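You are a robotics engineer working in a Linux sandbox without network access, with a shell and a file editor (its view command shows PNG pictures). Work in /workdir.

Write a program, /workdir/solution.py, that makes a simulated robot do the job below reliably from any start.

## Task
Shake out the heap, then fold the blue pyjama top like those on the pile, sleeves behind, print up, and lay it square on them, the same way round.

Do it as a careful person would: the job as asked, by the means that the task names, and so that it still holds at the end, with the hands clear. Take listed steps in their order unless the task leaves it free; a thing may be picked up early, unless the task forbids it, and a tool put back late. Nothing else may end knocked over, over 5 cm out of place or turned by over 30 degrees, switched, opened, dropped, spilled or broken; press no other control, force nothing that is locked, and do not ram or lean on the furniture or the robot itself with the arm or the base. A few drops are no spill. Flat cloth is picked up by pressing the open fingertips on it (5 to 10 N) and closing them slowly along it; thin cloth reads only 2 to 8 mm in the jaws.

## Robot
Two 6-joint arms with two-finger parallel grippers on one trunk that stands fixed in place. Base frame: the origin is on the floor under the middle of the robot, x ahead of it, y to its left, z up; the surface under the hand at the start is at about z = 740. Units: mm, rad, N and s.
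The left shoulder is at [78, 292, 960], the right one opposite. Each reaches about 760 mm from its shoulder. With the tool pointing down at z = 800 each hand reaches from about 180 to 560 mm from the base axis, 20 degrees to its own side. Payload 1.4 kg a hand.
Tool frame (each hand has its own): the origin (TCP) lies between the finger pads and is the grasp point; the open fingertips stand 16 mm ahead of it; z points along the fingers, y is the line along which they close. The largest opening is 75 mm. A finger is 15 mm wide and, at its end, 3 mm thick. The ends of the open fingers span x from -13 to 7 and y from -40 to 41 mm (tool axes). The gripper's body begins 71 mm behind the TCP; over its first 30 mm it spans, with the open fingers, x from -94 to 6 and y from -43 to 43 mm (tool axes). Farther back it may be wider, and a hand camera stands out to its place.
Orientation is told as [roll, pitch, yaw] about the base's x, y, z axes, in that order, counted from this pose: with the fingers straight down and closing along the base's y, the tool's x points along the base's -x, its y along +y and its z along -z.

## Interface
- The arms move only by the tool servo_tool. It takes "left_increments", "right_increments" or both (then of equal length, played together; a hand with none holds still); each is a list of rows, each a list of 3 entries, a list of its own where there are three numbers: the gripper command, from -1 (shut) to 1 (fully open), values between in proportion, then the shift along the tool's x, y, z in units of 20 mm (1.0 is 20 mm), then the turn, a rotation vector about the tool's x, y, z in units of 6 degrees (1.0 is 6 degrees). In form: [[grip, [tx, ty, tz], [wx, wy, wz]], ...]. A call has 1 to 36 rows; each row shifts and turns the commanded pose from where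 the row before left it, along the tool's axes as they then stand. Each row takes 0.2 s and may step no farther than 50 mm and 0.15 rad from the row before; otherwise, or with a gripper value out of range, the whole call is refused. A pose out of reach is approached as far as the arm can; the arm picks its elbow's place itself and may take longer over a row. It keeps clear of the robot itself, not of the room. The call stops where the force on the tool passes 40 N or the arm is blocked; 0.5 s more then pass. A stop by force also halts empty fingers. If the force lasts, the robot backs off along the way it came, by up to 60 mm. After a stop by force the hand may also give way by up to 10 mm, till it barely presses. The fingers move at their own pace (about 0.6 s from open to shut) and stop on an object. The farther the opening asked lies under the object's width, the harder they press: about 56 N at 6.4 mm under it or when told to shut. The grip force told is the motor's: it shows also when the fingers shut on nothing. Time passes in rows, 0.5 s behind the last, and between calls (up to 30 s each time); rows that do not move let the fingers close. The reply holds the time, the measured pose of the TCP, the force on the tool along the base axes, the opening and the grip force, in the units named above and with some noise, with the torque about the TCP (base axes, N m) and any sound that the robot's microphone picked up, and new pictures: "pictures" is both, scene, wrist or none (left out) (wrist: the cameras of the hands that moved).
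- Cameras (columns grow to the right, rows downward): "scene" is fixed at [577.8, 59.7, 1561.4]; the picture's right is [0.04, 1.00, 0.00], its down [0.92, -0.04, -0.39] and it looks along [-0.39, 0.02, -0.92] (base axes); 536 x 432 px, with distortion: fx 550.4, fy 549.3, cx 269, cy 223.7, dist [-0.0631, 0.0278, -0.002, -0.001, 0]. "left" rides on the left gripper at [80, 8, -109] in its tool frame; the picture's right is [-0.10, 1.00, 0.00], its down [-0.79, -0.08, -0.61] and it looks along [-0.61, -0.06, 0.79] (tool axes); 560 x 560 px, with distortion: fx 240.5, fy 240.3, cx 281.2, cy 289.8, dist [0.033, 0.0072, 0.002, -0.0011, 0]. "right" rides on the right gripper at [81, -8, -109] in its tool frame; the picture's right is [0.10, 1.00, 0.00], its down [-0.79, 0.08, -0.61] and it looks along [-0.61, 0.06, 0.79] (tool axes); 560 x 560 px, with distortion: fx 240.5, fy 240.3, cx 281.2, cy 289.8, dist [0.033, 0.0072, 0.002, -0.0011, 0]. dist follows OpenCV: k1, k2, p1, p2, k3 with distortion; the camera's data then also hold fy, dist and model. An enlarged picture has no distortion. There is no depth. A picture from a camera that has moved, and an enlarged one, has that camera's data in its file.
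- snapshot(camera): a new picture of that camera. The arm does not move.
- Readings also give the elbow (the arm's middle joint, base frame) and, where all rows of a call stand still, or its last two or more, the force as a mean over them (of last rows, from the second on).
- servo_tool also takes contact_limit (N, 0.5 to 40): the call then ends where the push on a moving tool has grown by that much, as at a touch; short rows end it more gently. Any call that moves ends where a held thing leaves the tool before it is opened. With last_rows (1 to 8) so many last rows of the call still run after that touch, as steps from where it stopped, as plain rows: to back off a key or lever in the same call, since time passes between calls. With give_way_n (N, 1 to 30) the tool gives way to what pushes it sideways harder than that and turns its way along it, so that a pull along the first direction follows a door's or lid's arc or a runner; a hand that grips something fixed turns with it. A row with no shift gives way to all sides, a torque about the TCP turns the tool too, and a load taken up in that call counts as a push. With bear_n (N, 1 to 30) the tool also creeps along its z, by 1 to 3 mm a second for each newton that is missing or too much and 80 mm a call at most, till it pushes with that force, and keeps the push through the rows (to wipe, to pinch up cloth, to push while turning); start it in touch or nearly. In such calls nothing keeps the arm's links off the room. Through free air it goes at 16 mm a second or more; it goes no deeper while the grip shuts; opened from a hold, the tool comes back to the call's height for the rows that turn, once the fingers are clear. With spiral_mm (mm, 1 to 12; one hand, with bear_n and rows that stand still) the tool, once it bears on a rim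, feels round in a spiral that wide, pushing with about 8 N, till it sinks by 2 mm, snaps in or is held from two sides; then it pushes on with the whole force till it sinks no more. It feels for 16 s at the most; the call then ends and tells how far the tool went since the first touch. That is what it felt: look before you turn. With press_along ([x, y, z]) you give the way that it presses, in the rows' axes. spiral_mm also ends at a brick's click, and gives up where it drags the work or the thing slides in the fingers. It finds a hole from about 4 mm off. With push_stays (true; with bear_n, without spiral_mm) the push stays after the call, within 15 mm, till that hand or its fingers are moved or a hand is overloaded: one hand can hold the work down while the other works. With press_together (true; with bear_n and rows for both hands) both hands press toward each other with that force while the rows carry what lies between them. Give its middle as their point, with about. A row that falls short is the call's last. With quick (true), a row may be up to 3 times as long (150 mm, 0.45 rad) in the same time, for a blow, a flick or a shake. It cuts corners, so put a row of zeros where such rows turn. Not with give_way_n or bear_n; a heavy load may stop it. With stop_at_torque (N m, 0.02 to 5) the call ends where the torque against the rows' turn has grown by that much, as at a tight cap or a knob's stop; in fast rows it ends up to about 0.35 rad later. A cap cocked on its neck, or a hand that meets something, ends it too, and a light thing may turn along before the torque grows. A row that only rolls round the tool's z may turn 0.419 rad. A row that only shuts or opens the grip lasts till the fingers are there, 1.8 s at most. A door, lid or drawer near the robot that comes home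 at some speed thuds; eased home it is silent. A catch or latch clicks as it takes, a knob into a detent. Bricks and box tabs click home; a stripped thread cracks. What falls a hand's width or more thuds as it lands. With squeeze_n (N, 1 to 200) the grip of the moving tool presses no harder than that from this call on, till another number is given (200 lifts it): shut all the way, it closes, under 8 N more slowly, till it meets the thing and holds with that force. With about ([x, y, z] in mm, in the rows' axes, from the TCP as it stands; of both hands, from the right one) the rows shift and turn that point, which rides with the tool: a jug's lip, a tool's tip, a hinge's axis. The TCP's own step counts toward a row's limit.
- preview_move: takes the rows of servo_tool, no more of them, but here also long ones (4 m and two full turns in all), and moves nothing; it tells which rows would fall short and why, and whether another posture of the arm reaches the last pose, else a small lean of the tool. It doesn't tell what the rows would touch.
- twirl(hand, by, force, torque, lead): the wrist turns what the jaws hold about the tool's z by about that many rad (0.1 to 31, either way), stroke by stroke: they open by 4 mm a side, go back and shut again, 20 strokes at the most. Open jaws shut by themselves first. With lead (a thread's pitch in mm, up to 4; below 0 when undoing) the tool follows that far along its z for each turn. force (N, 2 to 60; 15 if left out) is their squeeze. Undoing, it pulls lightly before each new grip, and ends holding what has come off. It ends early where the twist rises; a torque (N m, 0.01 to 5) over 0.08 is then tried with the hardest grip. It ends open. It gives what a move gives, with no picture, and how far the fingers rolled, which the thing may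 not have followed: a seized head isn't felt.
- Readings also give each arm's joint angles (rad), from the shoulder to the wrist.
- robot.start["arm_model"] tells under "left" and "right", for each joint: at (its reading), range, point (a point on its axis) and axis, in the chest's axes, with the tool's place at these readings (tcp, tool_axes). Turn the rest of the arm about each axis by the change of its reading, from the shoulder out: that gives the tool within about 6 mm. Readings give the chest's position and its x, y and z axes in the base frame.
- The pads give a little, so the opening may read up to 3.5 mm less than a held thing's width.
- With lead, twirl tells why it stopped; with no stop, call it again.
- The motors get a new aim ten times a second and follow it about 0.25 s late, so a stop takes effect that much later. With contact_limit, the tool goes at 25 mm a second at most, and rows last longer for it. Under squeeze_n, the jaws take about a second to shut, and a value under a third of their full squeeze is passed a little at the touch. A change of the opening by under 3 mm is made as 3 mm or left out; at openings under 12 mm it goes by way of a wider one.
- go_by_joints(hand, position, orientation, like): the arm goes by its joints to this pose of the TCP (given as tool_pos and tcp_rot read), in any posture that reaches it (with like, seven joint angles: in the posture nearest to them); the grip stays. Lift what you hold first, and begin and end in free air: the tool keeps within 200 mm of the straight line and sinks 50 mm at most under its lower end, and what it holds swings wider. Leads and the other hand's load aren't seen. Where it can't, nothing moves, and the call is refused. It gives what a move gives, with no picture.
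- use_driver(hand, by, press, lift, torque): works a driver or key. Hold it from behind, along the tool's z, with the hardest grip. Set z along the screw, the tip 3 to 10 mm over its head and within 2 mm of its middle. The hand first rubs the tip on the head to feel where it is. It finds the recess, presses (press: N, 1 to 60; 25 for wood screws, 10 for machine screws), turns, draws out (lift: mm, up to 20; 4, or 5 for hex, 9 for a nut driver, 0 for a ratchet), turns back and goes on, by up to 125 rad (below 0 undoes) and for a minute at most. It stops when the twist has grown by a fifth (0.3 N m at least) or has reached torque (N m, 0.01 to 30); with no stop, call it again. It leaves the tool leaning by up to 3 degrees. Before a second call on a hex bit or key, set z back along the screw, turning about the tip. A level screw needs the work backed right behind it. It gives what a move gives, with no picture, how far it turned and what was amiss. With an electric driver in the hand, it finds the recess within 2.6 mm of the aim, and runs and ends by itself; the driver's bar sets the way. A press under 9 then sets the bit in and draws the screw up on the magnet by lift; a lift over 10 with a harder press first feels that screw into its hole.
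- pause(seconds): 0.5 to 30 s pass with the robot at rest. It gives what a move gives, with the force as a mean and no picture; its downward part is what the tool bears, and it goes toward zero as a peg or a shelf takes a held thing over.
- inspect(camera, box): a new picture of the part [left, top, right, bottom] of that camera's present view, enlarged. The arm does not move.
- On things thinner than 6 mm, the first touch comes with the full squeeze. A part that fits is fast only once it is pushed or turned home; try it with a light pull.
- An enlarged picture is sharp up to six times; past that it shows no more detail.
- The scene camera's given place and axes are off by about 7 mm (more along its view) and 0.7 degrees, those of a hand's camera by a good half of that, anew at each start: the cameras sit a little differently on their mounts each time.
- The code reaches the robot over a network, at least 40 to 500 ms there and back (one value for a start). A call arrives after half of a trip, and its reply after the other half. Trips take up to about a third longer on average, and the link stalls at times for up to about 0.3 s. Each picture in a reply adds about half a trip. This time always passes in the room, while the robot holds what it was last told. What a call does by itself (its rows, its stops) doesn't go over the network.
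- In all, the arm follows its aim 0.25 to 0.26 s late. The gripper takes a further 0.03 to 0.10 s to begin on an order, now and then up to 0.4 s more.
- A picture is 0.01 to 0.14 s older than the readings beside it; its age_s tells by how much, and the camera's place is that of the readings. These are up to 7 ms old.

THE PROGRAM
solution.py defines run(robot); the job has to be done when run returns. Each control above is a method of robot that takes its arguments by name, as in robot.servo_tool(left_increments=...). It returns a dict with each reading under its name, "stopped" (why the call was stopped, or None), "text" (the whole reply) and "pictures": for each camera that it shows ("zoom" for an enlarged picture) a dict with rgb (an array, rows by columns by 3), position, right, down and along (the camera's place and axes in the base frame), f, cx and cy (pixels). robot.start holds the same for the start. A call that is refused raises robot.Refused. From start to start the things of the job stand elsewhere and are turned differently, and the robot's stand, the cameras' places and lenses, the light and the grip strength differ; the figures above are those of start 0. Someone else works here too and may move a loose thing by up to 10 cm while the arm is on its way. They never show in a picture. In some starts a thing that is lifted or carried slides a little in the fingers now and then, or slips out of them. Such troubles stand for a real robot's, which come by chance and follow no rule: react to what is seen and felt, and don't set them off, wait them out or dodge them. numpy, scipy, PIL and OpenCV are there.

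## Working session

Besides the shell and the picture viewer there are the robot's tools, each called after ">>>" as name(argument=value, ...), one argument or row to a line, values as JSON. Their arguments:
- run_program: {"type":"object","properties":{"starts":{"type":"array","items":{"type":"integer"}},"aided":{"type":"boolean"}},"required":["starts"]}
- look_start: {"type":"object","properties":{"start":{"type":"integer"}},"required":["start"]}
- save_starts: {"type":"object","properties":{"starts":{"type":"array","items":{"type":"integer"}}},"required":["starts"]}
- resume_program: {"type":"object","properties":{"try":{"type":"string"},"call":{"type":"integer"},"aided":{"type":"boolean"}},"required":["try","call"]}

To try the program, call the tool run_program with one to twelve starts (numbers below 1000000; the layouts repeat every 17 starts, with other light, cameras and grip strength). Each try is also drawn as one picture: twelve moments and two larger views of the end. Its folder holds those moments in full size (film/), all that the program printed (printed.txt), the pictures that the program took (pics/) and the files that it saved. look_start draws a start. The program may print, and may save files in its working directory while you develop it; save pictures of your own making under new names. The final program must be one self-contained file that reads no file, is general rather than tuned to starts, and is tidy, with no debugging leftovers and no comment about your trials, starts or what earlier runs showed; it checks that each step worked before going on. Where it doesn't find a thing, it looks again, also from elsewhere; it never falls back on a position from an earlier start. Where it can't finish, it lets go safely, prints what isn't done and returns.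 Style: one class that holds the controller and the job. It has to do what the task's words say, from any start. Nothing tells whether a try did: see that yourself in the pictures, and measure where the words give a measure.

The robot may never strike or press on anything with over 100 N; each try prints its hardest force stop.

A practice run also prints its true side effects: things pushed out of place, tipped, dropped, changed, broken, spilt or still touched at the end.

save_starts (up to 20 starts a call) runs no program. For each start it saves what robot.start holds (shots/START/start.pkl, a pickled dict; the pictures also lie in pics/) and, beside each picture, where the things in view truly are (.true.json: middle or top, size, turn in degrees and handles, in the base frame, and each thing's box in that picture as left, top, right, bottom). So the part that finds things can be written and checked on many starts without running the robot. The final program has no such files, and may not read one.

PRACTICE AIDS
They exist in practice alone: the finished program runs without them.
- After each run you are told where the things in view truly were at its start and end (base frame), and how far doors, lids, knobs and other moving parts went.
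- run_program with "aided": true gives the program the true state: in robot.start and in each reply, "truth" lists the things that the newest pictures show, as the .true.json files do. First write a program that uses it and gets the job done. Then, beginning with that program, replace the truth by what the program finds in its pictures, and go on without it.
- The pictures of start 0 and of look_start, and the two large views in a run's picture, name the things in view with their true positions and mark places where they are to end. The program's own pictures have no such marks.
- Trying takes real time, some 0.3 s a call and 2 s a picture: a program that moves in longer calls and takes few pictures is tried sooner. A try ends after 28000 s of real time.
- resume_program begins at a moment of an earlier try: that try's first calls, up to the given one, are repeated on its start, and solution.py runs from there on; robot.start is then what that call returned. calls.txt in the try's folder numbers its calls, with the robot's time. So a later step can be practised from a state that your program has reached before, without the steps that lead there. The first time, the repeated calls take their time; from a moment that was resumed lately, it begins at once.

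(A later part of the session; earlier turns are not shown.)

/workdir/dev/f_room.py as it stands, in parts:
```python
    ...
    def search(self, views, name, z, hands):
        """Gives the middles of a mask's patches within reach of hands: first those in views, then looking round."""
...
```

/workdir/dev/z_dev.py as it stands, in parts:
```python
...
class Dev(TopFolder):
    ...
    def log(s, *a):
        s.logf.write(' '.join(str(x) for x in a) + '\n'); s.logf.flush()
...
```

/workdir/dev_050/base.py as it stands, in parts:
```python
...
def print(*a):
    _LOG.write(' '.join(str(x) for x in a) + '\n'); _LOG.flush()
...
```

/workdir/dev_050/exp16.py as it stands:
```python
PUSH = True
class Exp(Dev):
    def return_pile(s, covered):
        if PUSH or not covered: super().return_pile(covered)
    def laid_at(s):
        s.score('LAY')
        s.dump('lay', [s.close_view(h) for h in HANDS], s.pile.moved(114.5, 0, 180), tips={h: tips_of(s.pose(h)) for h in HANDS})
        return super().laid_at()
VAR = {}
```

```bash
cd /workdir; cat dev/h_job.py
```

```text
    # ------------------------------------------------------------------- job

    def see_top(self, guess, s, z):
        """The top's outline from above a guessed frame's place s, and its own frame, from its print at height z."""
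        outline = self.find_top(self.look(guess.xy(s, 0)), (TABLE_Z + 2 + z) / 2)
        found = {view["camera"]: self.print_in(view, guess, z) for view in outline.views}
        best, clearest = max(found.values(), key=lambda match: match[0])
        if best < PRINT_SHOWS:
            raise Setback("the print does not show")
        frames = {hand: frame for hand, (score, frame) in found.items()
                  if score >= PRINT_SHOWS and np.linalg.norm(frame.xy(*MOON) - clearest.xy(*MOON)) < 45}
        moon = np.mean([frame.xy(*MOON) for frame in frames.values()], axis=0)
        self.print_offsets = {hand: np.clip(frame.xy(*MOON) - moon, -20, 20) for hand, frame in frames.items()}
        return outline, Frame(moon, bearing(sum(unit(frame.heading) for frame in frames.values()))).moved(*-MOON)

    def cuffs(self, outline):
        """The sleeves' ends, the left hand's first.

        They lie beside the print if that shows, else at a heap's two ends, else about where the hands last laid them.
        """
        cells = self.cells_of(outline)
        hull = cv2.convexHull(cells.astype(np.float32))[:, 0].astype(float)
        guess = Frame(cells.mean(axis=0), self.spread_at.heading + 160).moved(*-MOON)
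        score, top = self.print_in(outline.views[-1], guess, outline.z, 130, 80)
        shows = score >= PRINT_SHOWS and np.ptp(hull, axis=0).max() > 300
        if shows or not self.heaped:
            s, t = (top if shows else self.spread_at.moved(CUFF_LAY[-1][0] + 105, 0, 180)).st(hull).T
            return hull[[np.argmax(side * t - 0.5 * np.abs(s - 105)) for side in (-1, 1)]]
        apart = np.linalg.norm(hull[:, None] - hull, axis=2)
        ends = hull[list(np.unravel_index(apart.argmax(), apart.shape))]
        return ends[np.argsort(ends @ unit(-55))]

    def draw_closer(self, outline, point, goal):
        """Draws the cloth at a point, or as near to it as a hand reaches, some way toward a goal."""
        near, far = sorted(HANDS, key=lambda hand: np.linalg.norm(point - ARM_BASE[hand][:2]))
        cells = self.cells_of(outline._replace(mask=ndimage.binary_erosion(outline.mask, iterations=4)))
        beyond = np.maximum(np.linalg.norm(cells - ARM_BASE[near][:2], axis=1) - CUFF_REACH + 15, 0) + np.maximum(10 - self.on_table(cells), 0)
        point = cells[np.argmin(np.linalg.norm(cells - point, axis=1) + 10 * beyond)]
        self.park(far)
        self.pinch(self.grasps_at({near: at_height(point, TABLE_Z + 3)}, bearing(point - cells.mean(axis=0)) + CUFF_CLOSING, 30),
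                   outline, 30, hover=120)
        goal = point + np.clip(np.linalg.norm(point - ARM_BASE[far][:2]) - 580, 60, 190) * unit(bearing(goal - point))
        self.carry(self.ways_through([({near: at_height(point, TABLE_Z + 28)}, 15), ({near: at_height(goal, TABLE_Z + 14)}, 15)], twist=40), step=25)
        self.let_go([near], rise=110)

    def cuff_grasps(self, outline):
        """Grasps at the cuffs; a cuff that its hand cannot reach is first drawn closer."""
        for _ in range(4):
            ends = self.cuffs(outline)
            axis = bearing(ends[0] - ends[1])
            points = {hand: at_height(Frame(end, axis).xy(*inset), TABLE_Z + 3) for hand, end, inset in zip(HANDS, ends, CUFF_INSETS)}
            lacks = {hand: max(np.linalg.norm((point - ARM_BASE[hand])[:2]) - CUFF_REACH, -self.on_table(point[:2]))
                     for hand, point in points.items()}
            worse = max(HANDS, key=lacks.get)
            grasps = lacks[worse] < 0 and self.grasps_at(points, axis + CUFF_CLOSING, 20)
            if grasps:
                return grasps, outline
            self.draw_closer(outline, points[worse][:2], self.spread_at.xy(450, 130 if worse == "left" else -130))
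            outline = self.find_top(self.look(ends.mean(axis=0)))
        raise Setback("the top cannot be reached as it lies")

    def shake_out(self, outline):
        """Lifts the top by its cuffs, stretches and shakes it, and lays it on its front with the hem far and free."""
        self.pinch(*self.cuff_grasps(outline), CUFF_OPENING, hover=120, force=6)
        self.heaped = False
        frame, spins = self.spread_at, (0, CUFF_SPIN)
        self.carry({hand: raised(self.aim(hand), 120) for hand in HANDS})
        self.carry(self.pair(frame, [(450, 260, 30)], 350, 15, spins), by_joints=True)
        for width in (420, 460, 500):
            self.carry(self.pair(frame, [(440, 350, 35)], width, 15, spins), settle=1)
            if width - self.hands_apart() > 22:
                break
        width = min(width, self.hands_apart() + 10)
        self.shake(80, 2)
        self.carry(self.pair(frame, CUFF_LAY[:1], width, 15, spins), step=35, settle=2)
        self.carry(self.pair(frame, CUFF_LAY[1:], width, 15, spins), step=38)
        self.let_go(opening=30)
        return self.find_top(self.look(frame.xy(450, 0)))

    def spread(self, outline):
        """Lifts the top by the corners of its hem and lays it flat on its back."""
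        frame = self.spread_at
        cells = frame.st(self.cells_of(outline))
        cells = cells[cells[:, 0] > cells[:, 0].max() - 110]
        corners = np.array([cells[np.argmax(cells @ (1, 0.8 * side))] for side in (1, -1)])
        hem = Frame(frame.xy(*corners.mean(axis=0)), frame.heading + bearing(corners[0] - corners[1]) - 90)
        width = np.linalg.norm(corners[0] - corners[1])
        self.note("hem", corners.round().tolist(), round(width))
        if not 270 < width < 340:
            raise Setback("the hem does not lie free")
        points = self.abreast(hem, [(-HEM_INSET[0], 2, 0)], width - 2 * HEM_INSET[1])[0][0]
        self.pinch(self.grasps_at(points, hem.heading + HEM_CLOSING, 25), outline, HEM_OPENING, force=6)
        width = self.hands_apart() + HEM_TAUT
        self.carry(self.ways_through(self.abreast(frame, [(560, 150, 30), (460, 400, 45)], width - 20), heading=frame.heading, twist=25))
        self.carry(self.ways_through(self.abreast(frame, [(460, 480, 55)], width), heading=frame.heading, twist=25), settle=1)
        self.note("hem width", round(width), round(self.hands_apart()))
        self.shake(80, 2)
        self.lay(self.ways_through(self.abreast(frame, HEM_LAY, width), heading=frame.heading, twist=25), 4)

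    def lay(self, ways, rest):
        """Carries the top to the start of ways, lets it come to rest, lays it along them and lets go."""
        self.carry({hand: way[0] for hand, way in ways.items()}, step=35, settle=rest)
        self.carry({hand: way[1:] for hand, way in ways.items()}, step=30, settle=1)
        self.let_go()

    def halve(self, leeway):
        """Lifts the flat top by its sides at half its length, and lays it down with the lower half behind."""
        outline, top = self.see_top(self.spread_at.moved(HEM_LAY[-1][0] + 405, 0, 180), 200, TABLE_Z + 6)
        cells = top.st(self.cells_of(outline))
        sides = np.array([np.percentile(np.r_[0, cells[np.abs(cells[:, 0] - s) < 6, 1]], (0, 100)) for s in (250, 280, 310)]).mean(axis=0)
        self.note("FLAT", round(top.heading), "s", cells[:, 0].min().round(), cells[:, 0].max().round(), "sides", sides)
        if max(np.abs(sides - (-153, 153)).max(), cells[:, 0].min() - 10, 395 - cells[:, 0].max()) > 22 * leeway:
            raise Setback("the top does not lie flat")
        middle = top.moved(HALF_LENGTH, sides.mean(), 180 + MID_SKEW)
        points = self.abreast(middle, [(0, 2, 0)], np.ptp(sides) - 2 * MID_INSET)[0][0]
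        self.pinch(self.grasps_at(points, middle.heading + 180, reversal=1.2), outline, MID_OPENING, by_print=top.heading)
        width = self.hands_apart() + MID_TAUT
        self.carry(self.ways_through(self.abreast(middle, [(0, 100, 15), (0, 200, 25), (0, 290, 30)], width), twist=25), step=40)
        self.shake(40, 1)
        self.note("mid width", round(np.ptp(sides) - 2 * MID_INSET), round(width), round(self.hands_apart()))
        self.lay(self.ways_through(self.abreast(self.halve_at, HALF_LAY, width), wrap(self.halve_at.heading - middle.heading),
                                   self.halve_at.heading, twist=HALF_TWIST), 3)

    def see_half(self, leeway):
        """The halved top's outline, its frame and its length from the collar to the fold."""
        outline, printed = self.see_top(self.halve_at.moved(228, 0, 180), 120, TABLE_Z + 14)
        cells, across = printed.st(self.cells_of(outline)), np.arange(-90, 91, 10)
        slope, length = np.polyfit(across, [cells[np.abs(cells[:, 1] - t) < 5, 0].max(initial=0) for t in across], 1)
        skew = np.degrees(np.arctan(slope))
        top = printed.moved(*MOON, -skew / 2).moved(*-MOON)
        cells = top.st(self.cells_of(outline))
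        body = cells[np.abs(cells[:, 1]) < SIDE_FOLD, 0]
        self.note("HALF L", round(length), "skew", round(skew, 1), "packet", cells.min(axis=0).round(), cells.max(axis=0).round(), "body", body.min().round())
        if max(abs(length - 216) / 15, abs(skew) / 4.5, abs(body.min() - 4) / 17) > leeway:
            raise Setback("the fold across the top is not straight")
        return outline, top, length

    def pile_offsets(self):
        """How far each hand has to shift to meet the pile as its own camera sees it; fetches the pile anew if it has moved."""
        for _ in range(3):
            self.park("right")
            seen = self.see_pile(self.pile, hand="left")
            off, turned = self.pile.offset_of(seen)
            if off < 50 and turned < 12:
                break
            self.fetch_pile()
        s, t = OFFSET_GAIN * np.clip(self.pile.st(seen.origin), -20, 20)
        return {hand: at_height(self.pile.xy(s, across) - self.pile.origin, 0) for hand, across in zip(HANDS, (t, 0))}

    def fold_onto_pile(self, leeway):
        """Lifts the halved top along one side's fold, so that this sleeve hangs behind, and lays it on the pile over the other."""
        offsets = self.pile_offsets()
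        outline, top, length = self.see_half(1.5 * leeway)
        cells = top.st(self.cells_of(outline))
        # The pinch at the shoulder has to catch the hem below it too.
        ends = {"right": SHOULDER_INSET,
                "left": cells[np.abs(cells[:, 1] - SIDE_FOLD) < 6, 0].max() - FOLD_INSET}
        points = {hand: at_height(top.xy(ends[hand], SIDE_FOLD), TABLE_Z + 3) for hand in HANDS}
        grasps = self.pinch(self.grasps_at(points, top.heading + 90, leans=LINE_LEANS), outline, LINE_OPENING, force=LINE_FORCE, spread=30,
                            by_print=top.heading + 90)
        if self.reply["right_finger_gap"] < LINE_GAP:
            self.note("thin", self.reply["right_finger_gap"])
            self.jaws(["right"], LINE_OPENING)
            self.move({"right": raised(self.pose("right"), 30)})
            self.press_and_close({"right": grasps["right"]}, LINE_OPENING, LINE_FORCE + 2)
        middle, width = (ends["left"] + ends["right"]) / 2, self.hands_apart() + LINE_TAUT
        line = top.moved(middle, SIDE_FOLD, -90)
        self.carry(self.ways_through(self.abreast(line, [(5, 60, 5), (30, 200, 15), (40, 340, 25)], width), 0, line.heading, LINE_TWIST,
                                     grasps, LINE_LEANS), step=40)
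        self.lay_on_pile(grasps, line.heading, width, length / 2 - middle + LAY_FORWARD, offsets)
        self.jaws(HANDS, 25)
        self.covered = True
        self.move({hand: backed(self.aim(hand), 30) for hand in HANDS}, step=20)
        self.move(self.ways_through([({hand: tips_of(self.aim(hand)) + at_height(-30 * side * unit(self.pile.heading), 70)
                                       for hand, side in zip(HANDS, (1, -1))}, 10)], twist=40), step=30)

    def lay_on_pile(self, grasps, heading, width, forward, offsets):
        """Lays the hanging top across the pile; while it comes to lie askew, lifts it again and corrects the way."""
        # While the pile is pushed home, the top creeps a little ahead on it.
        creep = CREEP * Frame(self.pile.origin, self.pile.heading + wrap(self.home.heading - self.pile.heading) / 2).st(self.home.origin)
        turned, shift = wrap(self.pile.heading + 90 - heading), -creep[[0, 0, 1]]
        for attempt in range(4):
            across = self.pile.moved(forward + shift[0], shift[2], 90)
            if attempt:
                self.carry(self.ways_through(self.abreast(across, PILE_LIFT, width, PILE_Z), turned, across.heading, LINE_TWIST,
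                                             grasps, LINE_LEANS), step=40)
            # Hanging, the top leans toward its fold, so the hands stay toward the collar by a share of their height.
            shear = (LAY_SHEAR + (shift[1] - shift[0]) / 180) * unit(self.pile.heading)
            stations = [({hand: point + offsets[hand] + at_height(shear * (point[2] - PILE_Z), 0) for hand, point in points.items()}, tilt)
                        for points, tilt in self.abreast(across, PILE_LAY, width, PILE_Z)]
            ways = self.ways_through(stations, turned, across.heading, LINE_TWIST, grasps, LAY_LEANS)
            self.carry({hand: way[0] for hand, way in ways.items()}, step=35, settle=LAY_REST)
            self.carry({hand: way[1:] for hand, way in ways.items()}, step=25, settle=2, pictures="wrist")
            error = self.laid_at() + creep[[0, 0, 1]]
            self.note("laid", attempt, shift, "error", error)
            if (np.abs(error) < LAY_TOLERANCE + 2 * attempt).all():
                return
            shift = np.clip(shift - error * (0.9 if attempt == 0 else 0.7), -40, 40)

    def beyond_corner(self, view, side, name):
        """How far a mask reaches, across the line of sight, beyond one of the pile's far corners."""
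        corner = self.pile.xy(side * 104, 85)
        curtain = Frame(corner, bearing(corner - view["position"][:2]) - side * 90)
        outward, z = np.meshgrid(np.arange(-70.0, 71), np.arange(TABLE_Z + 5, TABLE_Z + 95))
        pixels = self.project(view, np.dstack([curtain.xy(outward, 0), z]))
        covered = cv2.remap(self.colours(view)[name].astype(np.float32), *pixels, cv2.INTER_LINEAR).sum(axis=0) > 3
        return outward[0, covered].max(initial=-40)

    def laid_at(self):
        """From the hands that have just laid the top: how far its near and far side lie along the pile, and it across."""
        left, right = (self.close_view(hand) for hand in HANDS)
        pile = np.clip(self.beyond_corner(left, -1, "upper"), -30, 5)
        return LAY_GAUGE @ (1, self.beyond_corner(left, -1, "top") - pile, self.beyond_corner(right, 1, "top"))

    def inspect_result(self):
        """Checks from above that the folded top lies along the pile's edges, with its print up and the same way round."""
        self.park("left")
        view, grid = self.look_down(self.pile.origin), self.pile.grid((-220, 220), (-220, 220))
        cells = grid.cells((self.patches([view], grid, (PILE_Z + 6, PILE_Z + 20), "top") + [np.ones(grid.shape, bool)])[0])
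        self.note("RESULT", cells.min(axis=0), cells.max(axis=0), "area", len(cells) * 4)
        beyond = np.array([-cells.min(axis=0), cells.max(axis=0)]) - PILE_HALF
        if np.abs(beyond).max() > 25:
            self.undone.append("an edge of the top lies %d mm from the pile's" % np.abs(beyond).max())
        score, top = self.print_in(view, self.pile.moved(PILE_HALF[0], 0, 180), PILE_Z + 25, 50, 20)
        self.note("PRINT", round(float(score), 2), self.pile.st(top.xy(*MOON)), round(wrap(top.heading - self.pile.heading - 180)))
        if score < PRINT_SHOWS:
            self.undone.append("the print does not show as on the pile")

    def put_down(self):
        """Lays whatever the hands still hold on the table, lets go and lifts both hands clear."""
        place = self.halve_at if self.pile_away else self.spread_at.moved(330, 0)
        stations = self.abreast(place, [(180, 260, 30), (30, 30, 10)], np.clip(self.hands_apart(), 200, 280))
        holding = [hand for hand in HANDS if self.holds(hand)]
        for hand in HANDS:
            if hand not in holding:
                self.jaws([hand], 40.0)
                self.move({hand: raised(self.aim(hand), max(TABLE_Z + 120 - self.aim(hand)[0][2], 1))})
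                self.park(hand)
        if holding:
            self.move(self.ways_through([({hand: points[hand] for hand in holding}, tilt) for points, tilt in stations], twist=90), step=30)
            self.let_go(holding, 40.0, 110)

    def work(self):
        """The whole job; after a setback it begins again with shaking out, and is a little less particular."""
        outline = self.survey()
        self.plan_layout()
        for leeway in (1.0, 1.0, 1.0, 1.15, 1.3, 1.5, 2.0):
            try:
                self.spread(self.shake_out(outline))
                self.halve(leeway)
                self.see_half(leeway)
                self.fetch_pile()
                self.fold_onto_pile(leeway)
                break
            except Setback as setback:
                self.note("SETBACK", setback)
                self.put_down()
                if self.pile_away:
                    self.return_pile()
                outline = self.find_top(self.look(self.spread_at.xy(480, 0)))
        else:
            raise Unfinished("the top does not come to lie neatly")
        self.inspect_result()
        self.return_pile()

    def run(self):
        """Does the job, leaves the hands empty and clear in any case, and prints what is not done."""
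        try:
            self.work()
        except Exception as reason:
            self.note("EXC", repr(reason)[:200], [(f.name, f.lineno) for f in __import__("traceback").extract_tb(reason.__traceback__)])
            self.undone.append(str(reason) if self.covered else "the top is not folded on the pile: %s" % reason)
                self.put_down()
                if self.pile_away:
                    self.return_pile()
        for hand in HANDS:
            with contextlib.suppress(Unfinished, self.robot.Refused):
                self.jaws([hand], 75.0)
                self.park(hand)
        if self.pile_away:
            self.undone.append("the pile is not back where it lay")
        print("Not done: " + "; ".join(self.undone) if self.undone else "The top lies folded on the pile.")
```

```bash
cd /workdir; cat dev/z_dev.py dev/exp16.py; cat tmp/sum.py
```

```text
import os, time, pickle
np.set_printoptions(precision=1, suppress=True, linewidth=200, legacy='1.25')
KNOWN = ['t', 'chest position', 'chest axes', 'stops so far'] + [h + '_' + k for h in HANDS for k in ('tool_pos', 'tcp_rot', 'ft_force', 'moment', 'finger_gap', 'gripper_force', 'joint angles', 'elbow', 'mean force')]
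class Dev(TopFolder):
    def __init__(s, robot):
        s.logf = open('log.txt', 'w'); s.t0 = time.time(); s.nd = 0; s.seen = {}; s.track = []
        s.N = int(os.getcwd().split('start')[-1].split('_')[0])
        super().__init__(robot)
    def log(s, *a):
        s.logf.write(' '.join(str(x) for x in a) + '\n'); s.logf.flush()
    note = log
    def play(s, paths, **kw):
        ok = super().play(paths, **kw); L = s.reply
        for t in L.get('truth', []): s.seen[next((k for k in ('blue', 'orange', 'green') if k in t['name']), 'x')] = t
        if len(next(iter(paths.values()))) <= 36:
            s.log('t %.1f real %d' % (L['t'], time.time() - s.t0), [l for l in L['text'].split('\n') if l.split(':')[0] not in KNOWN and 'joints allow' not in l] or '',
              *['| %s %s e%s F%s g%s' % (h[0], np.round(p[-1][0]).astype(int), np.round(s.pose(h)[0] - p[-1][0]).astype(int), np.round(L[h+'_ft_force']).astype(int), L[h+'_finger_gap']) for h, p in paths.items()])
        return ok
    def dump(s, name, views, F, /, **extra):
        s.nd += 1; views = [dict({k: x for k, x in v.items() if k != 'masks'}, rgb=v['rgb'].astype(np.float16)) for v in views]
        state = {k: (('F', v.origin, v.heading) if isinstance(v, Frame) else v) for k, v in s.__dict__.items() if k not in ('robot', 'logf', 'reply', 'views', 'down') and not callable(v)}
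        pickle.dump(dict(state=state, views=views, truth=dict(s.seen), frame=(F.origin, F.heading), **extra), open('%02d_%s.pkl' % (s.nd, name), 'wb'))
    def true(s, key='orange'):
        t = s.seen.get(key); return t and Frame(t['centre'], t['yaw'] + 90)
    def shake_out(s, *a, **k):
        r = super().shake_out(*a, **k); s.dump('flap', r.views, s.spread_at); return r
    def see_top(s, guess, at, z):
        O, F = super().see_top(guess, at, z); s.dump('flat' if at > 150 else 'hem', O.views, F or guess); t = s.seen.get('blue')
        if t and F: s.log('TRUE neck', F.st(np.array(t['neck'])).round(), 'own', F.st(np.array(t['own_corners'])).round().astype(int).tolist(), 'top', t['top_z'])
        return O, F
    def cuffs(s, O, *a):
        r = super().cuffs(O, *a); s.dump('cuffs', O.views, Frame(r.mean(0), 0).moved(-210, 0), ends=r); s.log('cuffs', r.round().tolist()); return r
    def look_down(s, *a, **k):
        s.down = super().look_down(*a, **k); return s.down
    def see_pile(s, near, hand='right'):
        covered = s.covered
        try: Q = super().see_pile(near, hand)
        except Unfinished: s.dump('pile', [s.down] if hasattr(s, 'down') else [], near.moved(114.5, 0, 180)); raise
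        T, G = s.true(), s.true('green'); s.dump('push' if covered else 'pile', [s.down], (T or Q).moved(114.5, 0, 180))
        if T and G: s.log('PILE', hand, 'true', T.origin, T.heading, 'seen', T.st(Q.origin), round(wrap(Q.heading - T.heading)), 'green', T.st(G.origin), G.heading - T.heading)
        if covered: s.score('score')
        if T and G: s.track.append((getattr(s, 'last_push', None), np.r_[T.origin, T.heading], np.r_[G.origin, G.heading], np.r_[Q.origin, Q.heading])); s.last_push = None; pickle.dump(s.track, open('track.pkl', 'wb'))
        return Q
    def score(s, tag):
        t, Q = s.seen.get('blue'), s.true()
        if t and Q: s.log(tag, 'corners', Q.st(np.array(t['corners'])).round().astype(int).tolist(), 'neck', Q.st(np.array(t['neck'])).round(), 'top', t['top_z'], 'own', Q.st(np.array(t['own_corners'])).round().astype(int).tolist())
    def inspect_result(s):
        r = super().inspect_result(); s.dump('end', [s.down], s.pile.moved(114.5, 0, 180)); s.score('SCORE'); return r
    def plan_layout(s):
        super().plan_layout(); s.log('LAYOUT', *[(F.origin.round(), round(F.heading)) for F in (s.home, s.spread_at.moved(500, 0), s.halve_at.moved(114, 0), s.pile_at)], [int(t[1]) for t in s.table])
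def run(robot):
    s = Exp(robot); V = VAR.get(s.N, {}); s.log(s.N, V); globals().update(V)
    s.run()
PUSH = True
class Exp(Dev):
    def return_pile(s):
        if PUSH or not s.covered: super().return_pile()
    def laid_at(s):
        s.score('LAY')
        s.dump('lay', [s.close_view(h) for h in HANDS], s.pile.moved(114.5, 0, 180), tips={h: tips_of(s.pose(h)) for h in HANDS})
        return super().laid_at()
VAR = {}
import re,glob,sys,ast,numpy as np
run=sys.argv[1]
for d in sorted(glob.glob(f'runs/{run}_start*'),key=lambda d:int(d.split('start')[1].split('_')[0])):
    L=open(d+'/log.txt').read().split('\n'); n=int(d.split('start')[1].split('_')[0]); g=lambda k:[l for l in L if l.startswith(k)]
    num=lambda t:[float(x) for x in re.findall(r'-?\d+\.?\d*',t)]
    out=f'{n}({n%17})'
    sc=g('score') or g('SCORE')
    if sc:
        c=np.array(ast.literal_eval(re.search(r'corners (.*) neck',sc[-1])[1])); q=lambda a,b:c[np.argmax(c@(a,b))]; own=np.array(ast.literal_eval(sc[-1].split('own ')[1]))
        out+=' fold %d,%d collar %d,%d near %d,%d far %d,%d'%(q(-1,-1)[0],q(-1,1)[0],q(1,-1)[0],q(1,1)[0],q(-1,-1)[1],q(1,-1)[1],q(-1,1)[1],q(1,1)[1])+' neck %d,%d'%tuple(num(re.search(r'neck (.*) top',sc[-1])[1]))+' top %d'%num(re.search(r'top (\S+)',sc[-1])[1])[0]+' hem %d,%d'%tuple(own[:2,0])
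    P=[num(l) for l in g('PILE')]
    if P: out+=' | off %d/%d'%(np.hypot(P[-1][0]-P[0][0],P[-1][1]-P[0][1]),(P[-1][2]-P[0][2]+180)%360-180)
    out+=' lays %d pushes %d'%(len(g('laid')),len(g('push to')))+' thin'*len(g('thin'))+' missed'*len(g('missed'))+' STOP'*sum('stopped in' in l for l in L)
    print(out,*[l[:60] for l in g('SETBACK')+g('EXC')])
```

```bash
cd /workdir; grep -n -B8 -A6 "stopped in" runs/051_start86/log.txt | cut -c1-330 | head -60; cat tmp/hem.py; cat tmp/tang3.py
```

```text
90-t 196.4 real 676  | l [ 265   81 1110] e[ 3 -4  0] F[ 1 -2  2] g25.8 | r [ 239 -211 1110] e[ 2  0 -2] F[ 0  0 -1] g75.0
91-TRUE neck [12.  5.] own [[21, -130], [36, 138], [87, 174], [111, -128]] top 768.0
92-HALF L 213 skew -1.7 packet [   0. -117.] [215. 191.] body 0.0
93-t 203.5 real 685  | r [ 411 -195  830] e[ 0 -1  5] F[-2  0  0] g44.0 | l [315 -80 829] e[2 0 7] F[0 1 2] g43.8
94-shift left [-1. -1.] [7.3 6.1] 0.98
95-shift right [ 2. -3.] [-5.9 -7.8] 1.0
96-t 205.6 real 687  | l [316 -66 781] e[ 0 -2  6] F[-1 -1  2] g43.8 | r [ 407 -205  782] e[2 1 7] F[0 0 2] g44.0
97-t 207.1 real 695  | l [316 -65 747] e[ 1 -2  7] F[-1  2  4] g43.7 | r [ 405 -205  748] e[ 2  0 13] F[-3 -1  7] g44.1
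98:t 208.9 real 710 ['stopped in row 3 (left hand): the force on the tool passed its limit at 40 N (the readings are from after the stop); the commanded pose is now the measured one'] | l [316 -65 729] e[11  6 25] F[-1 -1  0] g3.2 | r [ 405 -205  745] e[ 3 -1 17] F[3 3 0] g2.7
99-thin 2.7
100-t 210.0 real 719  | r [ 408 -207  762] e[1 1 0] F[ 1 -1  1] g43.4
101-t 210.9 real 725  | r [ 409 -205  792] e[-5 -1 -9] F[ 1  0 -3] g43.5
102-t 212.2 real 733  | r [ 407 -205  782] e[-2  0  0] F[0 0 2] g43.5
103-t 213.6 real 744  | r [ 408 -205  748] e[ 1  1 13] F[-2  0  8] g43.5
104-t 216.3 real 767  | r [ 408 -205  741] e[ 3  1 18] F[-2  0 12] g4.1
import re,glob,sys,ast,numpy as np
rows=[]
for d in sorted(glob.glob('runs/0[345]*_start*')):
    if int(d[5:8])<int(sys.argv[1]): continue
    try: L=open(d+'/log.txt').read().split('\n')
    except: continue
    i=next((k for k,l in enumerate(L) if re.match(r'LAY |SCORE',l) and 'own' in l),None)
    if i is None: continue
    own=np.array(ast.literal_eval(L[i].split('own ')[1])); top=float(re.search(r'top (\S+)',L[i])[1])
    h=[k for k in range(i) if L[k].startswith('HALF')]
    if not h: continue
    h=h[-1]; T=[l for l in L[:h] if l.startswith('TRUE')][-1]; o=np.array(ast.literal_eval(re.search(r'own (.*) top',T)[1])); neck=re.search(r'neck \[(.*?)\]',T)[1].split()
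    ln=float(L[h].split()[2]); g=[re.search(r'\| r \[(.*?)\] e\[(.*?)\] F\[(.*?)\] g(\S+)',l) for l in L[h:i]]; g=[(x[1].split()[2],x[2],x[3].split()[2],float(x[4])) for x in g if x]
    g=[x for x in g if x[3]<12]; sh=[l for l in L[h:i] if l.startswith('shift right')]
    hem=o[:2][np.argsort(o[:2,1])]; hs=np.interp(86,hem[:,1],hem[:,0])
    print(d[5:].replace('_start',' '),'DROP' if own[:2,0].min()<20 else '    ','own',own[:2,0],'top',int(top),'L',int(ln),'hem',int(hs),'in',int(np.clip(2*ln-416,26,50)+20-hs),'gaps',[x[3] for x in g[:3]],'F',g[0][2],'e',g[0][1],'thin' if any(l.startswith('thin') for l in L[h:i]) else '',sh[0].split(']')[1] if sh else '')
exec(open('/workdir/dev/off.py').read())
R=[]
for f in sorted(sum([glob.glob('runs/%s_start*/*_lay.pkl'%r) for r in sys.argv[1].split(',')],[])):
    s,d=revive(f); t=d['truth']
    if 'orange' not in t: continue
    Q=Frame(t['orange']['centre'],t['orange']['yaw']+90); c=Q.st(np.array(t['blue']['corners'])); g=lambda a,b:c[np.argmax(c@(a,b))]
    L,Rr=d['views']; pile=np.clip(s.beyond_corner(L,-1,'upper'),-30,5); a,b=s.beyond_corner(L,-1,'top')-pile,s.beyond_corner(Rr,1,'top')
    true=np.array([(g(-1,-1)+g(1,-1))[0]/2,(g(-1,1)+g(1,1))[0]/2,c[:,1].mean()]); own=Q.st(np.array(t['blue']['own_corners']))[:2,0].min()
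    n=int(f.split('start')[1].split('/')[0])
    print(f[5:8],n,n%17,'cams',s.pile.st(L['position']).round().astype(int),s.pile.st(Rr['position']).round().astype(int),'raw',a,b,'true',true.round().astype(int),'gauge err',(LAY_GAUGE@(1,a,b)-true).round().astype(int),'pile err',Q.st(s.pile.origin).round().astype(int),'tip t',[int(s.pile.st(p)[1]) for p in d['tips'].values()],'DROP'*int(own<20))
```

```bash
cd /workdir; for s in 87 93 101; do grep -n -B8 -A8 "stopped in" runs/051_start$s/log.txt | cut -c1-250 | head -40; echo; done; grep -h heights runs/051_start*/log.txt | head -70
```

```text
263-pile score 0.73 540
264-PILE right true [  66. -610.] -79.0 seen [-11.1  -2.2] 0 green [-3.5 -2.4] -1.0
265-score corners [[98, -95], [113, 78], [-96, 74], [-109, -79]] neck [103.  -9.] top 823.0 own [[105, 20], [88, -3], [33, 26], [20, -39]]
266-pile at [  61.7 -598.6] -79 off [20.1 11.4] -7
267-push to right [  51.7 -583.5] -77
268-t 337.9 real 1395  | r [ 153 -745  855] e[-2 -1  5] F[ 0 -3  1] g0.0
269-t 339.3 real 1396  | r [ 153 -744  760] e[-4  0  5] F[ 0 -3  1] g0.0
270-t 340.1 real 1397  | r [ 149 -723  762] e[-2 -5  6] F[-2  6  2] g0.0
271:t 341.0 real 1397 ['stopped in row 1 (right hand): the force on the tool passed its limit at 40 N (the readings are from after the stop); the commanded pose is now the measured one'] | r [ 147 -710  767] e[ -2 -15  -3] F[0 9 0] g0.0
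272-heights [0, 2]
273-t 342.4 real 1398  | r [ 149 -746  862] e[  1   3 -11] F[ 0 -2 -2] g0.0
274-t 345.2 real 1401  | r [  51 -607 1000] e[ 0 -4 -3] F[ 0 -6  2] g74.4
275-pile score 0.72 540
276-PILE right true [  66. -610.] -79.0 seen [-10.9  -2.6] 0 green [-3.5 -2.4] -1.0
277-score corners [[98, -95], [113, 78], [-96, 74], [-109, -79]] neck [103.  -9.] top 823.0 own [[105, 20], [88, -3], [33, 26], [20, -39]]
278-pile at [  61.4 -598.8] -79 off [20.2 11.1] -7
279-push to right [  42.1 -598.8] -78

169-PILE right true [424. -71.] -51.0 seen [-8.8 -9.7] -1 green [0. 0.] -1.0
170-score corners [[105, -85], [99, 91], [-116, 92], [-102, -78]] neck [98. 12.] top 818.0 own [[87, 40], [101, -16], [39, 23], [-10, -41]]
171-pile at [410.  -69.1] -52 off [179.2 480.6] -79
172-push to left [ 372.4 -185.5] -14
173-t 313.8 real 1241  | r [ 290 -300 1090] e[1 1 0] F[2 1 3] g75.0
174-t 317.2 real 1244  | l [466  81 854] e[2 1 0] F[10 -4  1] g0.0
175-t 319.1 real 1245  | l [465  81 759] e[1 0 8] F[-6  2  2] g0.0
176-t 320.3 real 1246  | l [455  62 762] e[1 1 3] F[-14   5   2] g0.0
177:t 321.6 real 1249 ['stopped in row 1 (left hand): the force on the tool passed its limit at 40 N (the readings are from after the stop); the commanded pose is now the measured one'] | l [446  43 765] e[-1  3 -5] F[ 4 -2  0] g0.0
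178-heights [3, 2]
179-t 323.3 real 1254  | l [457  66 861] e[ -1   3 -10] F[-6  2 -2] g0.0
180-t 327.7 real 1257  | l [ 290  300 1090] e[-1 -2  1] F[ 2 -1  4] g75.0
181-t 329.6 real 1259  | r [ 358 -191 1015] e[-1 -1 -1] F[-3 -2 -3] g75.0
182-pile score 0.71 428
183-PILE right true [423. -71.] -51.0 seen [-9.  -7.8] -1 green [0.6 0.8] -1.0
184-score corners [[106, -84], [100, 92], [-115, 92], [-101, -77]] neck [98. 13.] top 818.0 own [[87, 41], [102, -16], [39, 23], [-9, -40]]
185-pile at [410.4 -67.8] -52 off [180.1 481.6] -79

278-pile score 0.77 527
279-PILE right true [  41. -622.] -50.0 seen [-8.6 -5.7] -3 green [0.5 2.2] -3.0
280-score corners [[99, -96], [108, 83], [-98, 79], [-111, -79]] neck [101. -17.] top 825.0 own [[99, 41], [97, -12], [23, 37], [12, -31]]
281-pile at [  30.1 -620.5] -53 off [45.8  6.8] -16
282-push to right [  -8.  -595.6] -39
283-t 396.5 real 1478  | r [ 179 -711  856] e[3 1 5] F[-2  4  0] g0.0
284-t 398.1 real 1480  | r [ 179 -710  761] e[ 2 -3 10] F[0 0 2] g0.0
285-t 399.1 real 1481  | r [ 163 -698  765] e[ 6 -1  5] F[1 0 0] g0.0
286:t 400.2 real 1482 ['stopped in row 1 (right hand): the force on the tool passed its limit at 40 N (the readings are from after the stop); the commanded pose is now the measured one'] | r [ 148 -686  766] e[12 -8 -1] F[-2  2  0] g0.0
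287-heights [5, 4]
288-t 401.8 real 1483  | r [ 177 -709  864] e[-1  0 -8] F[ 3 -9  0] g0.0
289-t 405.1 real 1486  | r [ -10 -606 1005] e[1 0 0] F[ 0 -5  2] g74.9
290-pile score 0.75 527
291-PILE right true [  41. -622.] -50.0 seen [-10.5  -5.1] -3 green [0.5 2.2] -3.0
292-score corners [[99, -96], [108, 83], [-98, 79], [-111, -79]] neck [101. -17.] top 825.0 own [[99, 41], [97, -12], [23, 37], [12, -31]]
293-pile at [  29.3 -618.7] -53 off [44.1  7.8] -16
294-push to right [   1.5 -639.4] -45

heights [4, 5, 4, -7, -2, 3, 1, 1, -1, 0, 0, 0]
heights [4, -1, -4, 1, 4, 6, 6, 6, 7, 7, 7, 7, 8, 8, 8, 8]
heights [3, 2, -5, -1, 1, 2, 1, 0]
heights [2, 0, 0, 1, 2, 2, 0, -1, -2, 0, 1, 1]
heights [1, 3, -5, -1, 2, 2, 1, 0, -1, 0, 1, 1, 0, 0, 0, 0]
heights [3, -5, 3, 3, 1, 1, 0, 0]
heights [4, -2, -2, 1, 1, 1]
heights [4, 5, -1, -2, -2, -2]
heights [2, 1, 1, 1, -1, -2, 1, 0]
heights [5, 4]
heights [1, 0, -2, -1, 0, 0]
heights [6, 4, 1, 2, 1, 1]
heights [0, -1, -2, -4, 1, 1]
heights [-1, 2, 1, -3, -4, 0, -1, 0, 2, 0, 0, 0]
heights [2, -1, -5, 0, 1, 0, 0, 0, 0, 1, 1, 0, 0, 1, 0, 0]
heights [1, -6, 2, 4, 5, 6, 6, 6, 6, 6, 6, 6]
heights [-1, -3, 1, 1, 1, 0, 0, 0, 1, 0, 0, 0]
heights [0, -1, -7, 2, 4, 3, 1, 1, 0, 0]
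heights [2, 0, -7, 3, 2, 0, 0, -1]
heights [-1, -6, 1, 1, 0, 0]
heights [1, -5, 1, 1, 1, 0]
heights [0, -3, -4, -2, 1, 2, 2, 1]
heights [3, 4, 1, 1, 0, 0, 1, 2]
heights [4, 2, 3, 4, 4, 4, 3, 3, 3, 3, 3, 3, 3, 3, 3, 3]
heights [2, 2, 2, 2, 1, 0, 2, 1, 0, 0]
heights [4, 3, 4, 6, 8, 10, 11, 12, 12, 12]
heights [4, 4, 7, 9, 9, 9]
heights [0, 0, 0, 2, 4, 4, 4, 5, 5, 6]
heights [6, 3, 3, 2, 5, 6, 6, 7, 7, 8, 9, 10]
heights [2, 5, -5, -3, 1, 0, 2, 0, -1, -1, 0, 2, 4, 4, 6, 5]
heights [1, -1, -1, -2, 1, 3, 4, 4, 4, 4, 4, 4, 4, 4]
heights [0, 0, 2, 2, 3, 3, 4, 3]
heights [-1, -2, -2, 6, 3, 3]
heights [3, 2, 2, -2, -2, -2, 2, 2, 0, -1]
heights [3, 2, 3, -3, -6, -2, 2, 2, 2, 1, 0, 0, 0, 0, 1, 1]
heights [2, -1, -1, 2, 2, 2, 0, 0, -2, 0, 0, 0]
heights [6, 2, 2, 3, 2, 0, -1, 0, 0, 0]
heights [4, 1, 1, -6, 0, 1, 1, 1, 4, -2, -2, -1, 0, 0]
heights [3, 2, 2, 1, 5, -2, -3, -4, 6, 0]
heights [6, 5, 0, -2, -2]
heights [2, 2, 1, -1, 0]
heights [4, 5, 1, -2, -1, -2]
heights [3, 3, -4, 0, 0, 0, 0, 0, 1, 0, 0, -1, 0, 0]
heights [2, 3, -3, -5, 1, 1, 1, 1, 0, -1, 0, 1, 1, 0]
heights [4, 2, -2, -3, -1, 2, 2, 1, 1, 0, 0, -1, 1, 1, 0, 0]
heights [2, -2, -1, 0, 0, 0, 0, 1, 0, 0, 1, 0]
heights [0, 0, 1, 0, 0, 0, -1, 0, 0, 1, 1, 1, 1, 1]
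heights [2, 2, 1, 1, 1, 1]
heights [2, 1, 0, 0, 0]
heights [3, 3, 1, -5, -1, -1, 1, 0, 0, -1, 0, 0]
heights [3, 1, -6, -2, 1, 2, 1, 0, 0, 0, 1, 0, 0, 0, 0, 0]
heights [1, -6, 2, 2, 0, 0, 0, 0, 0, 1, 0, 0, 0, 0]
heights [-1, -4, 1, 0, 1, 0, 0, 0, 0, -1]
heights [2, -6, 1, 1, 1, 1, 0, 0, 0, -1, 1, 1]
heights [1, -5, 0, 1, 1, 0, 0, 0, 0, 0]
heights [1, -4, -2, 1, 2, 0]
heights [1, -4, 0, 1, 0, 0]
heights [0, 2]
heights [0, -3, 0, 2, 1]
heights [4, 4, 1, -8, 0, 0, 0, 0, 1, 1, 1, 0]
heights [5, 4, -6, -1, 1, 1, 1, 1, 1, 1, -1, 0, 0, 1, 0, 0]
heights [3, -3, 3, 4, 4, 4, 4, 4, 4, 4, 4, 3, 3, 3, 3, 3]
heights [1, 1, -1, 0, 0, 0, 1, 0, -1, 0]
heights [4, 3, -5, 0, 0, 1, 0, 0, 0, 0, 0, 0, 1, 0, 0, 0]
heights [3, -5, 2, 2, 1, 0, 0, 0]
heights [3, -4, 2, 2, 0, -1]
heights [2, -1, 0, -4, -1, 1, 1, 1]
heights [2, 1, -2, -4, -1, -1]
heights [3, 2, -5, -5, 4, 0, 1, -3, 10, 6]
heights [3, 2]
```

```bash
cd /workdir; ls runs/051_start87 | head -50; grep -il "hardest" runs/051_start87/* 2>/dev/null; tail -5 runs/051_start87/printed.txt; grep -n "stop" runs/051_start87/calls.txt | head; grep -c "" runs/051_start87/calls.txt
```

```text
01_pile.pkl
02_cuffs.pkl
03_flap.pkl
04_flat.pkl
05_hem.pkl
06_pile.pkl
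07_pile.pkl
08_pile.pkl
09_hem.pkl
10_lay.pkl
11_end.pkl
12_push.pkl
13_push.pkl
14_push.pkl
15_push.pkl
16_push.pkl
17_push.pkl
18_push.pkl
19_push.pkl
20_push.pkl
21_push.pkl
22_push.pkl
calls.txt
film
film.png
log.txt
pics
printed.txt
solution.py
track.pkl
The top lies folded on the pile.
199
```

```bash
cd /workdir; python3 - <<'E'
import re,glob,numpy as np
# line pinch forces and depths over recent runs
for d in sorted(glob.glob('runs/05[01]_start*')+glob.glob('runs/049_start*')):
    L=open(d+'/log.txt').read().split('\n')
    idx=[k for k,l in enumerate(L) if l.startswith('HALF')]
    if len(idx)<2: continue
    k=idx[-1]
    ls=[l for l in L[k:k+9] if l.startswith('t ') and '| l' in l and '| r' in l]
    if len(ls)<4: continue
    l=ls[3]
    m={h:re.search(r'\| %s \[(.*?)\] e\[(.*?)\] F\[(.*?)\] g(\S+)'%h,l) for h in 'lr'}
    out=d[5:]
    for h,b in zip('lr',(300,-300)):
        p=np.array(m[h][1].split(),float); out+=' | %s r%d e%s F%s g%s'%(h,np.hypot(p[0]-60,p[1]-b),m[h][2].split()[2],m[h][3].split()[2],m[h][4])
    print(out,'STOP'*('stopped' in l))
E
```

```text
050_start81 | l r355 e16 F6 g5.8 | r r532 e28 F7 g3.0 
050_start82 | l r350 e15 F8 g2.8 | r r526 e28 F8 g4.2 
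050_start84 | l r365 e16 F9 g2.0 | r r456 e24 F10 g5.4 
050_start85 | l r366 e17 F8 g3.1 | r r542 e29 F7 g6.5 
050_start87 | l r343 e15 F7 g4.5 | r r500 e29 F9 g5.4 
050_start88 | l r341 e15 F8 g5.8 | r r505 e29 F8 g8.1 
050_start90 | l r360 e17 F6 g4.2 | r r531 e29 F8 g4.5 
050_start92 | l r349 e15 F7 g5.2 | r r546 e29 F7 g4.3 
050_start93 | l r355 e16 F6 g4.8 | r r532 e28 F8 g4.2 
050_start94 | l r321 e12 F9 g4.6 | r r562 e29 F5 g4.3 
050_start95 | l r359 e15 F5 g1.9 | r r529 e28 F8 g4.0 
051_start101 | l r366 e17 F6 g4.8 | r r456 e25 F7 g7.0 
051_start109 | l r346 e15 F7 g2.5 | r r531 e29 F9 g4.8 
051_start111 | l r305 e12 F6 g4.4 | r r591 e28 F5 g3.3 
051_start81 | l r349 e15 F7 g5.4 | r r529 e28 F7 g5.1 
051_start82 | l r353 e15 F8 g3.1 | r r539 e28 F7 g5.9 
051_start86 | l r445 e25 F0 g3.2 | r r357 e17 F0 g2.7 STOP
051_start87 | l r362 e16 F7 g5.4 | r r494 e29 F9 g5.1 
051_start92 | l r353 e16 F7 g3.1 | r r538 e28 F8 g6.7 
051_start93 | l r354 e16 F7 g3.1 | r r538 e28 F8 g6.4 
051_start94 | l r307 e12 F6 g5.0 | r r569 e28 F6 g6.6 
051_start96 | l r339 e15 F7 g3.7 | r r522 e27 F8 g3.0 
051_start97 | l r348 e16 F6 g3.4 | r r533 e29 F6 g3.6 
```

```bash
cd /workdir; grep -h -E "^(laid|LAY|SCORE|RESULT|PRINT)" runs/051_start96/log.txt runs/051_start86/log.txt | cut -c1-220; OMP_NUM_THREADS=1 python3 tmp/tang3.py 050,051 2>&1 | cut -c1-200
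```

```text
LAYOUT (array([ 453., -620.]), 27) (array([500., -10.]), 0) (array([530., 126.]), -55) (array([ 456., -222.]), -62) [870, 349, -250, 945]
LAY corners [[74, -92], [81, 82], [-145, 71], [-116, -63]] neck [83. 11.] top 833.0 own [[0, -43], [-61, 8], [40, 36], [-33, -20]]
laid 0 [-0.7 -0.7  4.7] error [-27.8 -36.8  22. ]
LAY corners [[87, -115], [105, 67], [-99, 39], [-84, -86]] neck [109. -13.] top 846.0 own [[7, -97], [-31, -29], [70, 10], [31, -54]]
laid 1 [ 24.3  32.4 -15.1] error [ 12.5  29.1 -10.4]
LAY corners [[79, -105], [96, 72], [-116, 45], [-96, -80]] neck [99. -4.] top 848.0 own [[-31, -96], [-46, -26], [58, 20], [14, -54]]
laid 2 [15.5 12.  -7.8] error [-0.1  7.9 -5. ]
RESULT [-120. -106.] [108.  80.] area 34980
PRINT 0.58 [-37.1   4. ] -1
SCORE corners [[83, -110], [95, 80], [-110, 55], [-94, -75]] neck [99. -3.] top 849.0 own [[-31, -96], [-45, -24], [58, 21], [14, -54]]
LAYOUT (array([ -93., -831.]), -15) (array([ 476., -250.]), 8) (array([ 446., -114.]), -52) (array([ 420., -390.]), -79) [344, -268, 809, 972]
LAY corners [[109, -70], [109, 81], [-108, 85], [-112, -74]] neck [91. -8.] top 832.0 own [[88, 30], [71, -17], [4, 15], [2, -18]]
laid 0 [1.8 1.8 8.1] error [ 2.3 17.2 13.8]
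LAY corners [[105, -91], [61, 96], [-127, 83], [-114, -85]] neck [ 85. -20.] top 826.0 own [[47, 0], [63, -5], [-8, 13], [-13, -22]]
laid 1 [ -0.3 -13.7  -4.2] error [-13.1  -7.8  28.2]
LAY corners [[114, -109], [98, 36], [-114, 52], [-106, -108]] neck [ 96. -42.] top 835.0 own [[53, -28], [69, -26], [8, -15], [-13, -56]]
laid 2 [  8.9  -8.2 -23.9] error [ 3.1 17.4  6. ]
LAY corners [[82, -125], [98, 16], [-117, 54], [-105, -119]] neck [ 96. -47.] top 834.0 own [[37, -40], [53, -27], [-2, -14], [-28, -61]]
laid 3 [  6.7 -20.4 -28.1] error [ 0.4 12.   1.8]
RESULT [-132. -126.] [106.  62.] area 38024
PRINT 0.74 [-46.4 -32.3] 4
SCORE corners [[96, -117], [81, 39], [-118, 57], [-101, -132]] neck [ 99. -38.] top 829.0 own [[37, -40], [52, -24], [-1, -13], [-28, -61]]
050 81 13 cams [-221  -82] [ 127 -166] raw 46.0 11.0 true [ -7 -29  13] gauge err [-12   8  16] pile err [-4  8] tip t [-58, -69] DROP
050 81 13 cams [-207  -84] [ 144 -164] raw 35.0 17.0 true [ 10 -15   1] gauge err [-23   5  26] pile err [-4  8] tip t [-68, -80] DROP
050 81 13 cams [-200  -91] [ 149 -174] raw 19.0 19.0 true [ 18 -14 -10] gauge err [-25  13  28] pile err [-4  8] tip t [-79, -90] DROP
050 82 14 cams [-228 -134] [ 154 -151] raw 19.0 3.0 true [ -8 -13   3] gauge err [-5  0  6] pile err [-4 -7] tip t [-75, -70] 
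050 84 16 cams [-228  -64] [ 120 -187] raw -3.0 30.0 true [ 1 22 10] gauge err [ 3 -3  2] pile err [-4 -9] tip t [-48, -64] 
050 84 16 cams [-231  -57] [ 113 -180] raw 7.0 24.0 true [-4 15 17] gauge err [ 3 -6 -3] pile err [-4 -9] tip t [-42, -58] 
050 85 0 cams [-211  -81] [ 160 -165] raw 8.0 17.0 true [-2  8 14] gauge err [-2 -5 -4] pile err [-14  -6] tip t [-57, -67] 
050 87 2 cams [-219 -104] [ 165 -155] raw 5.0 27.0 true [ 4 14 15] gauge err [-3 -1  0] pile err [-7 -4] tip t [-70, -65] 
050 87 2 cams [-223  -99] [ 162 -150] raw 18.0 10.0 true [-1  2 19] gauge err [-9 -9 -7] pile err [-7 -3] tip t [-60, -62] 
050 88 3 cams [-226 -113] [ 149 -129] raw 14.0 14.0 true [-9 -2  6] gauge err [2 0 6] pile err [-1  2] tip t [-69, -67] 
050 90 5 cams [-226 -120] [ 178 -145] raw 24.0 8.0 true [ -9 -13  12] gauge err [-4  1  3] pile err [-9  5] tip t [-70, -66] 
050 90 5 cams [-218 -115] [ 187 -144] raw 17.0 15.0 true [ 0 -5 13] gauge err [-8  2  2] pile err [-9  5] tip t [-68, -64] 
050 92 7 cams [-212 -109] [ 167 -154] raw 19.0 8.0 true [ -4 -14  17] gauge err [-7  5 -6] pile err [-6  3] tip t [-63, -65] 
050 92 7 cams [-202 -100] [ 182 -151] raw 62.0 20.0 true [  9 -24  23] gauge err [-30   2  21] pile err [-6  3] tip t [-57, -58] DROP
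050 92 7 cams [-189 -113] [ 190 -172] raw 38.0 27.0 true [27 -8  0] gauge err [-37   4  35] pile err [-6  3] tip t [-77, -78] DROP
050 92 7 cams [-183 -120] [ 191 -184] raw 23.0 32.0 true [34 -3 -9] gauge err [-37  10  37] pile err [-6  3] tip t [-88, -90] DROP
050 93 8 cams [-221 -105] [ 153 -145] raw 58.0 5.0 true [ -6 -37  13] gauge err [-20   6  20] pile err [-12 -10] tip t [-69, -68] DROP
050 93 8 cams [-206 -119] [ 154 -173] raw 20.0 32.0 true [ 18 -11  -5] gauge err [-20  20  32] pile err [-12 -10] tip t [-90, -87] DROP
050 93 8 cams [-207 -125] [ 155 -183] raw 18.0 29.0 true [ 18 -15 -17] gauge err [-21  22  41] pile err [-12 -10] tip t [-99, -97] DROP
050 94 9 cams [-215 -134] [ 154 -171] raw 20.0 10.0 true [-11  -4  10] gauge err [ 0 -5  4] pile err [-10 -10] tip t [-66, -65] 
050 95 10 cams [-227  -92] [ 174 -159] raw 15.0 11.0 true [-9 -8 11] gauge err [0 3 0] pile err [-7  5] tip t [-58, -65] 
051 101 16 cams [-250  -72] [ 100 -201] raw 4.0 16.0 true [-10   1   4] gauge err [7 3 3] pile err [-3 -6] tip t [-64, -73] 
051 109 7 cams [-225 -110] [ 140 -144] raw 8.0 20.0 true [1 7 3] gauge err [-4 -2  9] pile err [-7  5] tip t [-79, -68] 
051 111 9 cams [-209  -90] [ 135 -185] raw 6.0 7.0 true [-23  -9  -7] gauge err [16  6 10] pile err [-18 -12] tip t [-66, -71] 
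051 81 13 cams [-223  -91] [ 140 -161] raw 0.0 20.0 true [-3 11  4] gauge err [ 3 -2  4] pile err [-3  5] tip t [-62, -71] 
051 81 13 cams [-224  -93] [ 140 -158] raw 14.0 6.0 true [-5 -9  3] gauge err [-5  0  5] pile err [-3  5] tip t [-67, -72] 
051 82 14 cams [-228 -123] [ 151 -157] raw 8.0 15.0 true [-4  5  6] gauge err [ 0 -3  3] pile err [-2 -7] tip t [-82, -77] 
051 86 1 cams [-246  -55] [  83 -200] raw 7.0 37.0 true [-2  1  5] gauge err [ 6 19 17] pile err [-9 -6] tip t [-54, -67] 
051 86 1 cams [-249  -68] [  77 -211] raw 41.0 27.0 true [ -5 -33   1] gauge err [-6 27 35] pile err [-9 -6] tip t [-66, -79] 
051 86 1 cams [-241  -89] [  77 -230] raw -1.0 32.0 true [  4  -8 -32] gauge err [ 1 27 46] pile err [-9 -6] tip t [-87, -99] 
051 86 1 cams [-244  -90] [  74 -236] raw -1.0 25.0 true [-12 -10 -44] gauge err [14 23 53] pile err [-9 -6] tip t [-92, -104] 
051 87 2 cams [-225 -130] [ 161 -126] raw -2.0 15.0 true [-4  8  3] gauge err [ 3 -2  1] pile err [-8 -3] tip t [-81, -69] 
051 92 7 cams [-215 -133] [ 163 -157] raw 11.0 10.0 true [-5 -2  4] gauge err [-3 -2  4] pile err [-9  4] tip t [-79, -73] 
051 93 8 cams [-221 -120] [ 159 -149] raw 15.0 6.0 true [ -2 -10   5] gauge err [-9  1  4] pile err [-11 -11] tip t [-81, -72] 
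051 93 8 cams [-215 -121] [ 165 -153] raw 15.0 14.0 true [ 6 -5  4] gauge err [-13   2   9] pile err [-11 -11] tip t [-84, -74] 
051 94 9 cams [-222 -103] [ 146 -175] raw -8.0 21.0 true [ 2  9 -4] gauge err [1 5 8] pile err [-14 -10] tip t [-72, -70] 
051 94 9 cams [-231 -105] [ 140 -175] raw 11.0 0.0 true [ -3 -10  -3] gauge err [-8 -1  5] pile err [-14 -10] tip t [-73, -70] 
051 96 11 cams [-241 -132] [ 137 -125] raw 56.0 -4.0 true [-21 -32   0] gauge err [-8 -5 27] pile err [7 2] tip t [-87, -75] DROP
051 96 11 cams [-218 -141] [ 146 -146] raw -28.0 26.0 true [  2   3 -24] gauge err [10 25 18] pile err [7 2] tip t [-112, -97] DROP
051 96 11 cams [-228 -139] [ 143 -138] raw -6.0 13.0 true [ -8 -10 -17] gauge err [ 8 17 17] pile err [7 2] tip t [-105, -87] DROP
051 97 12 cams [-224 -126] [ 142 -143] raw 12.0 13.0 true [ -6 -14  -2] gauge err [-1 11 13] pile err [-6 -2] tip t [-86, -72] 
```

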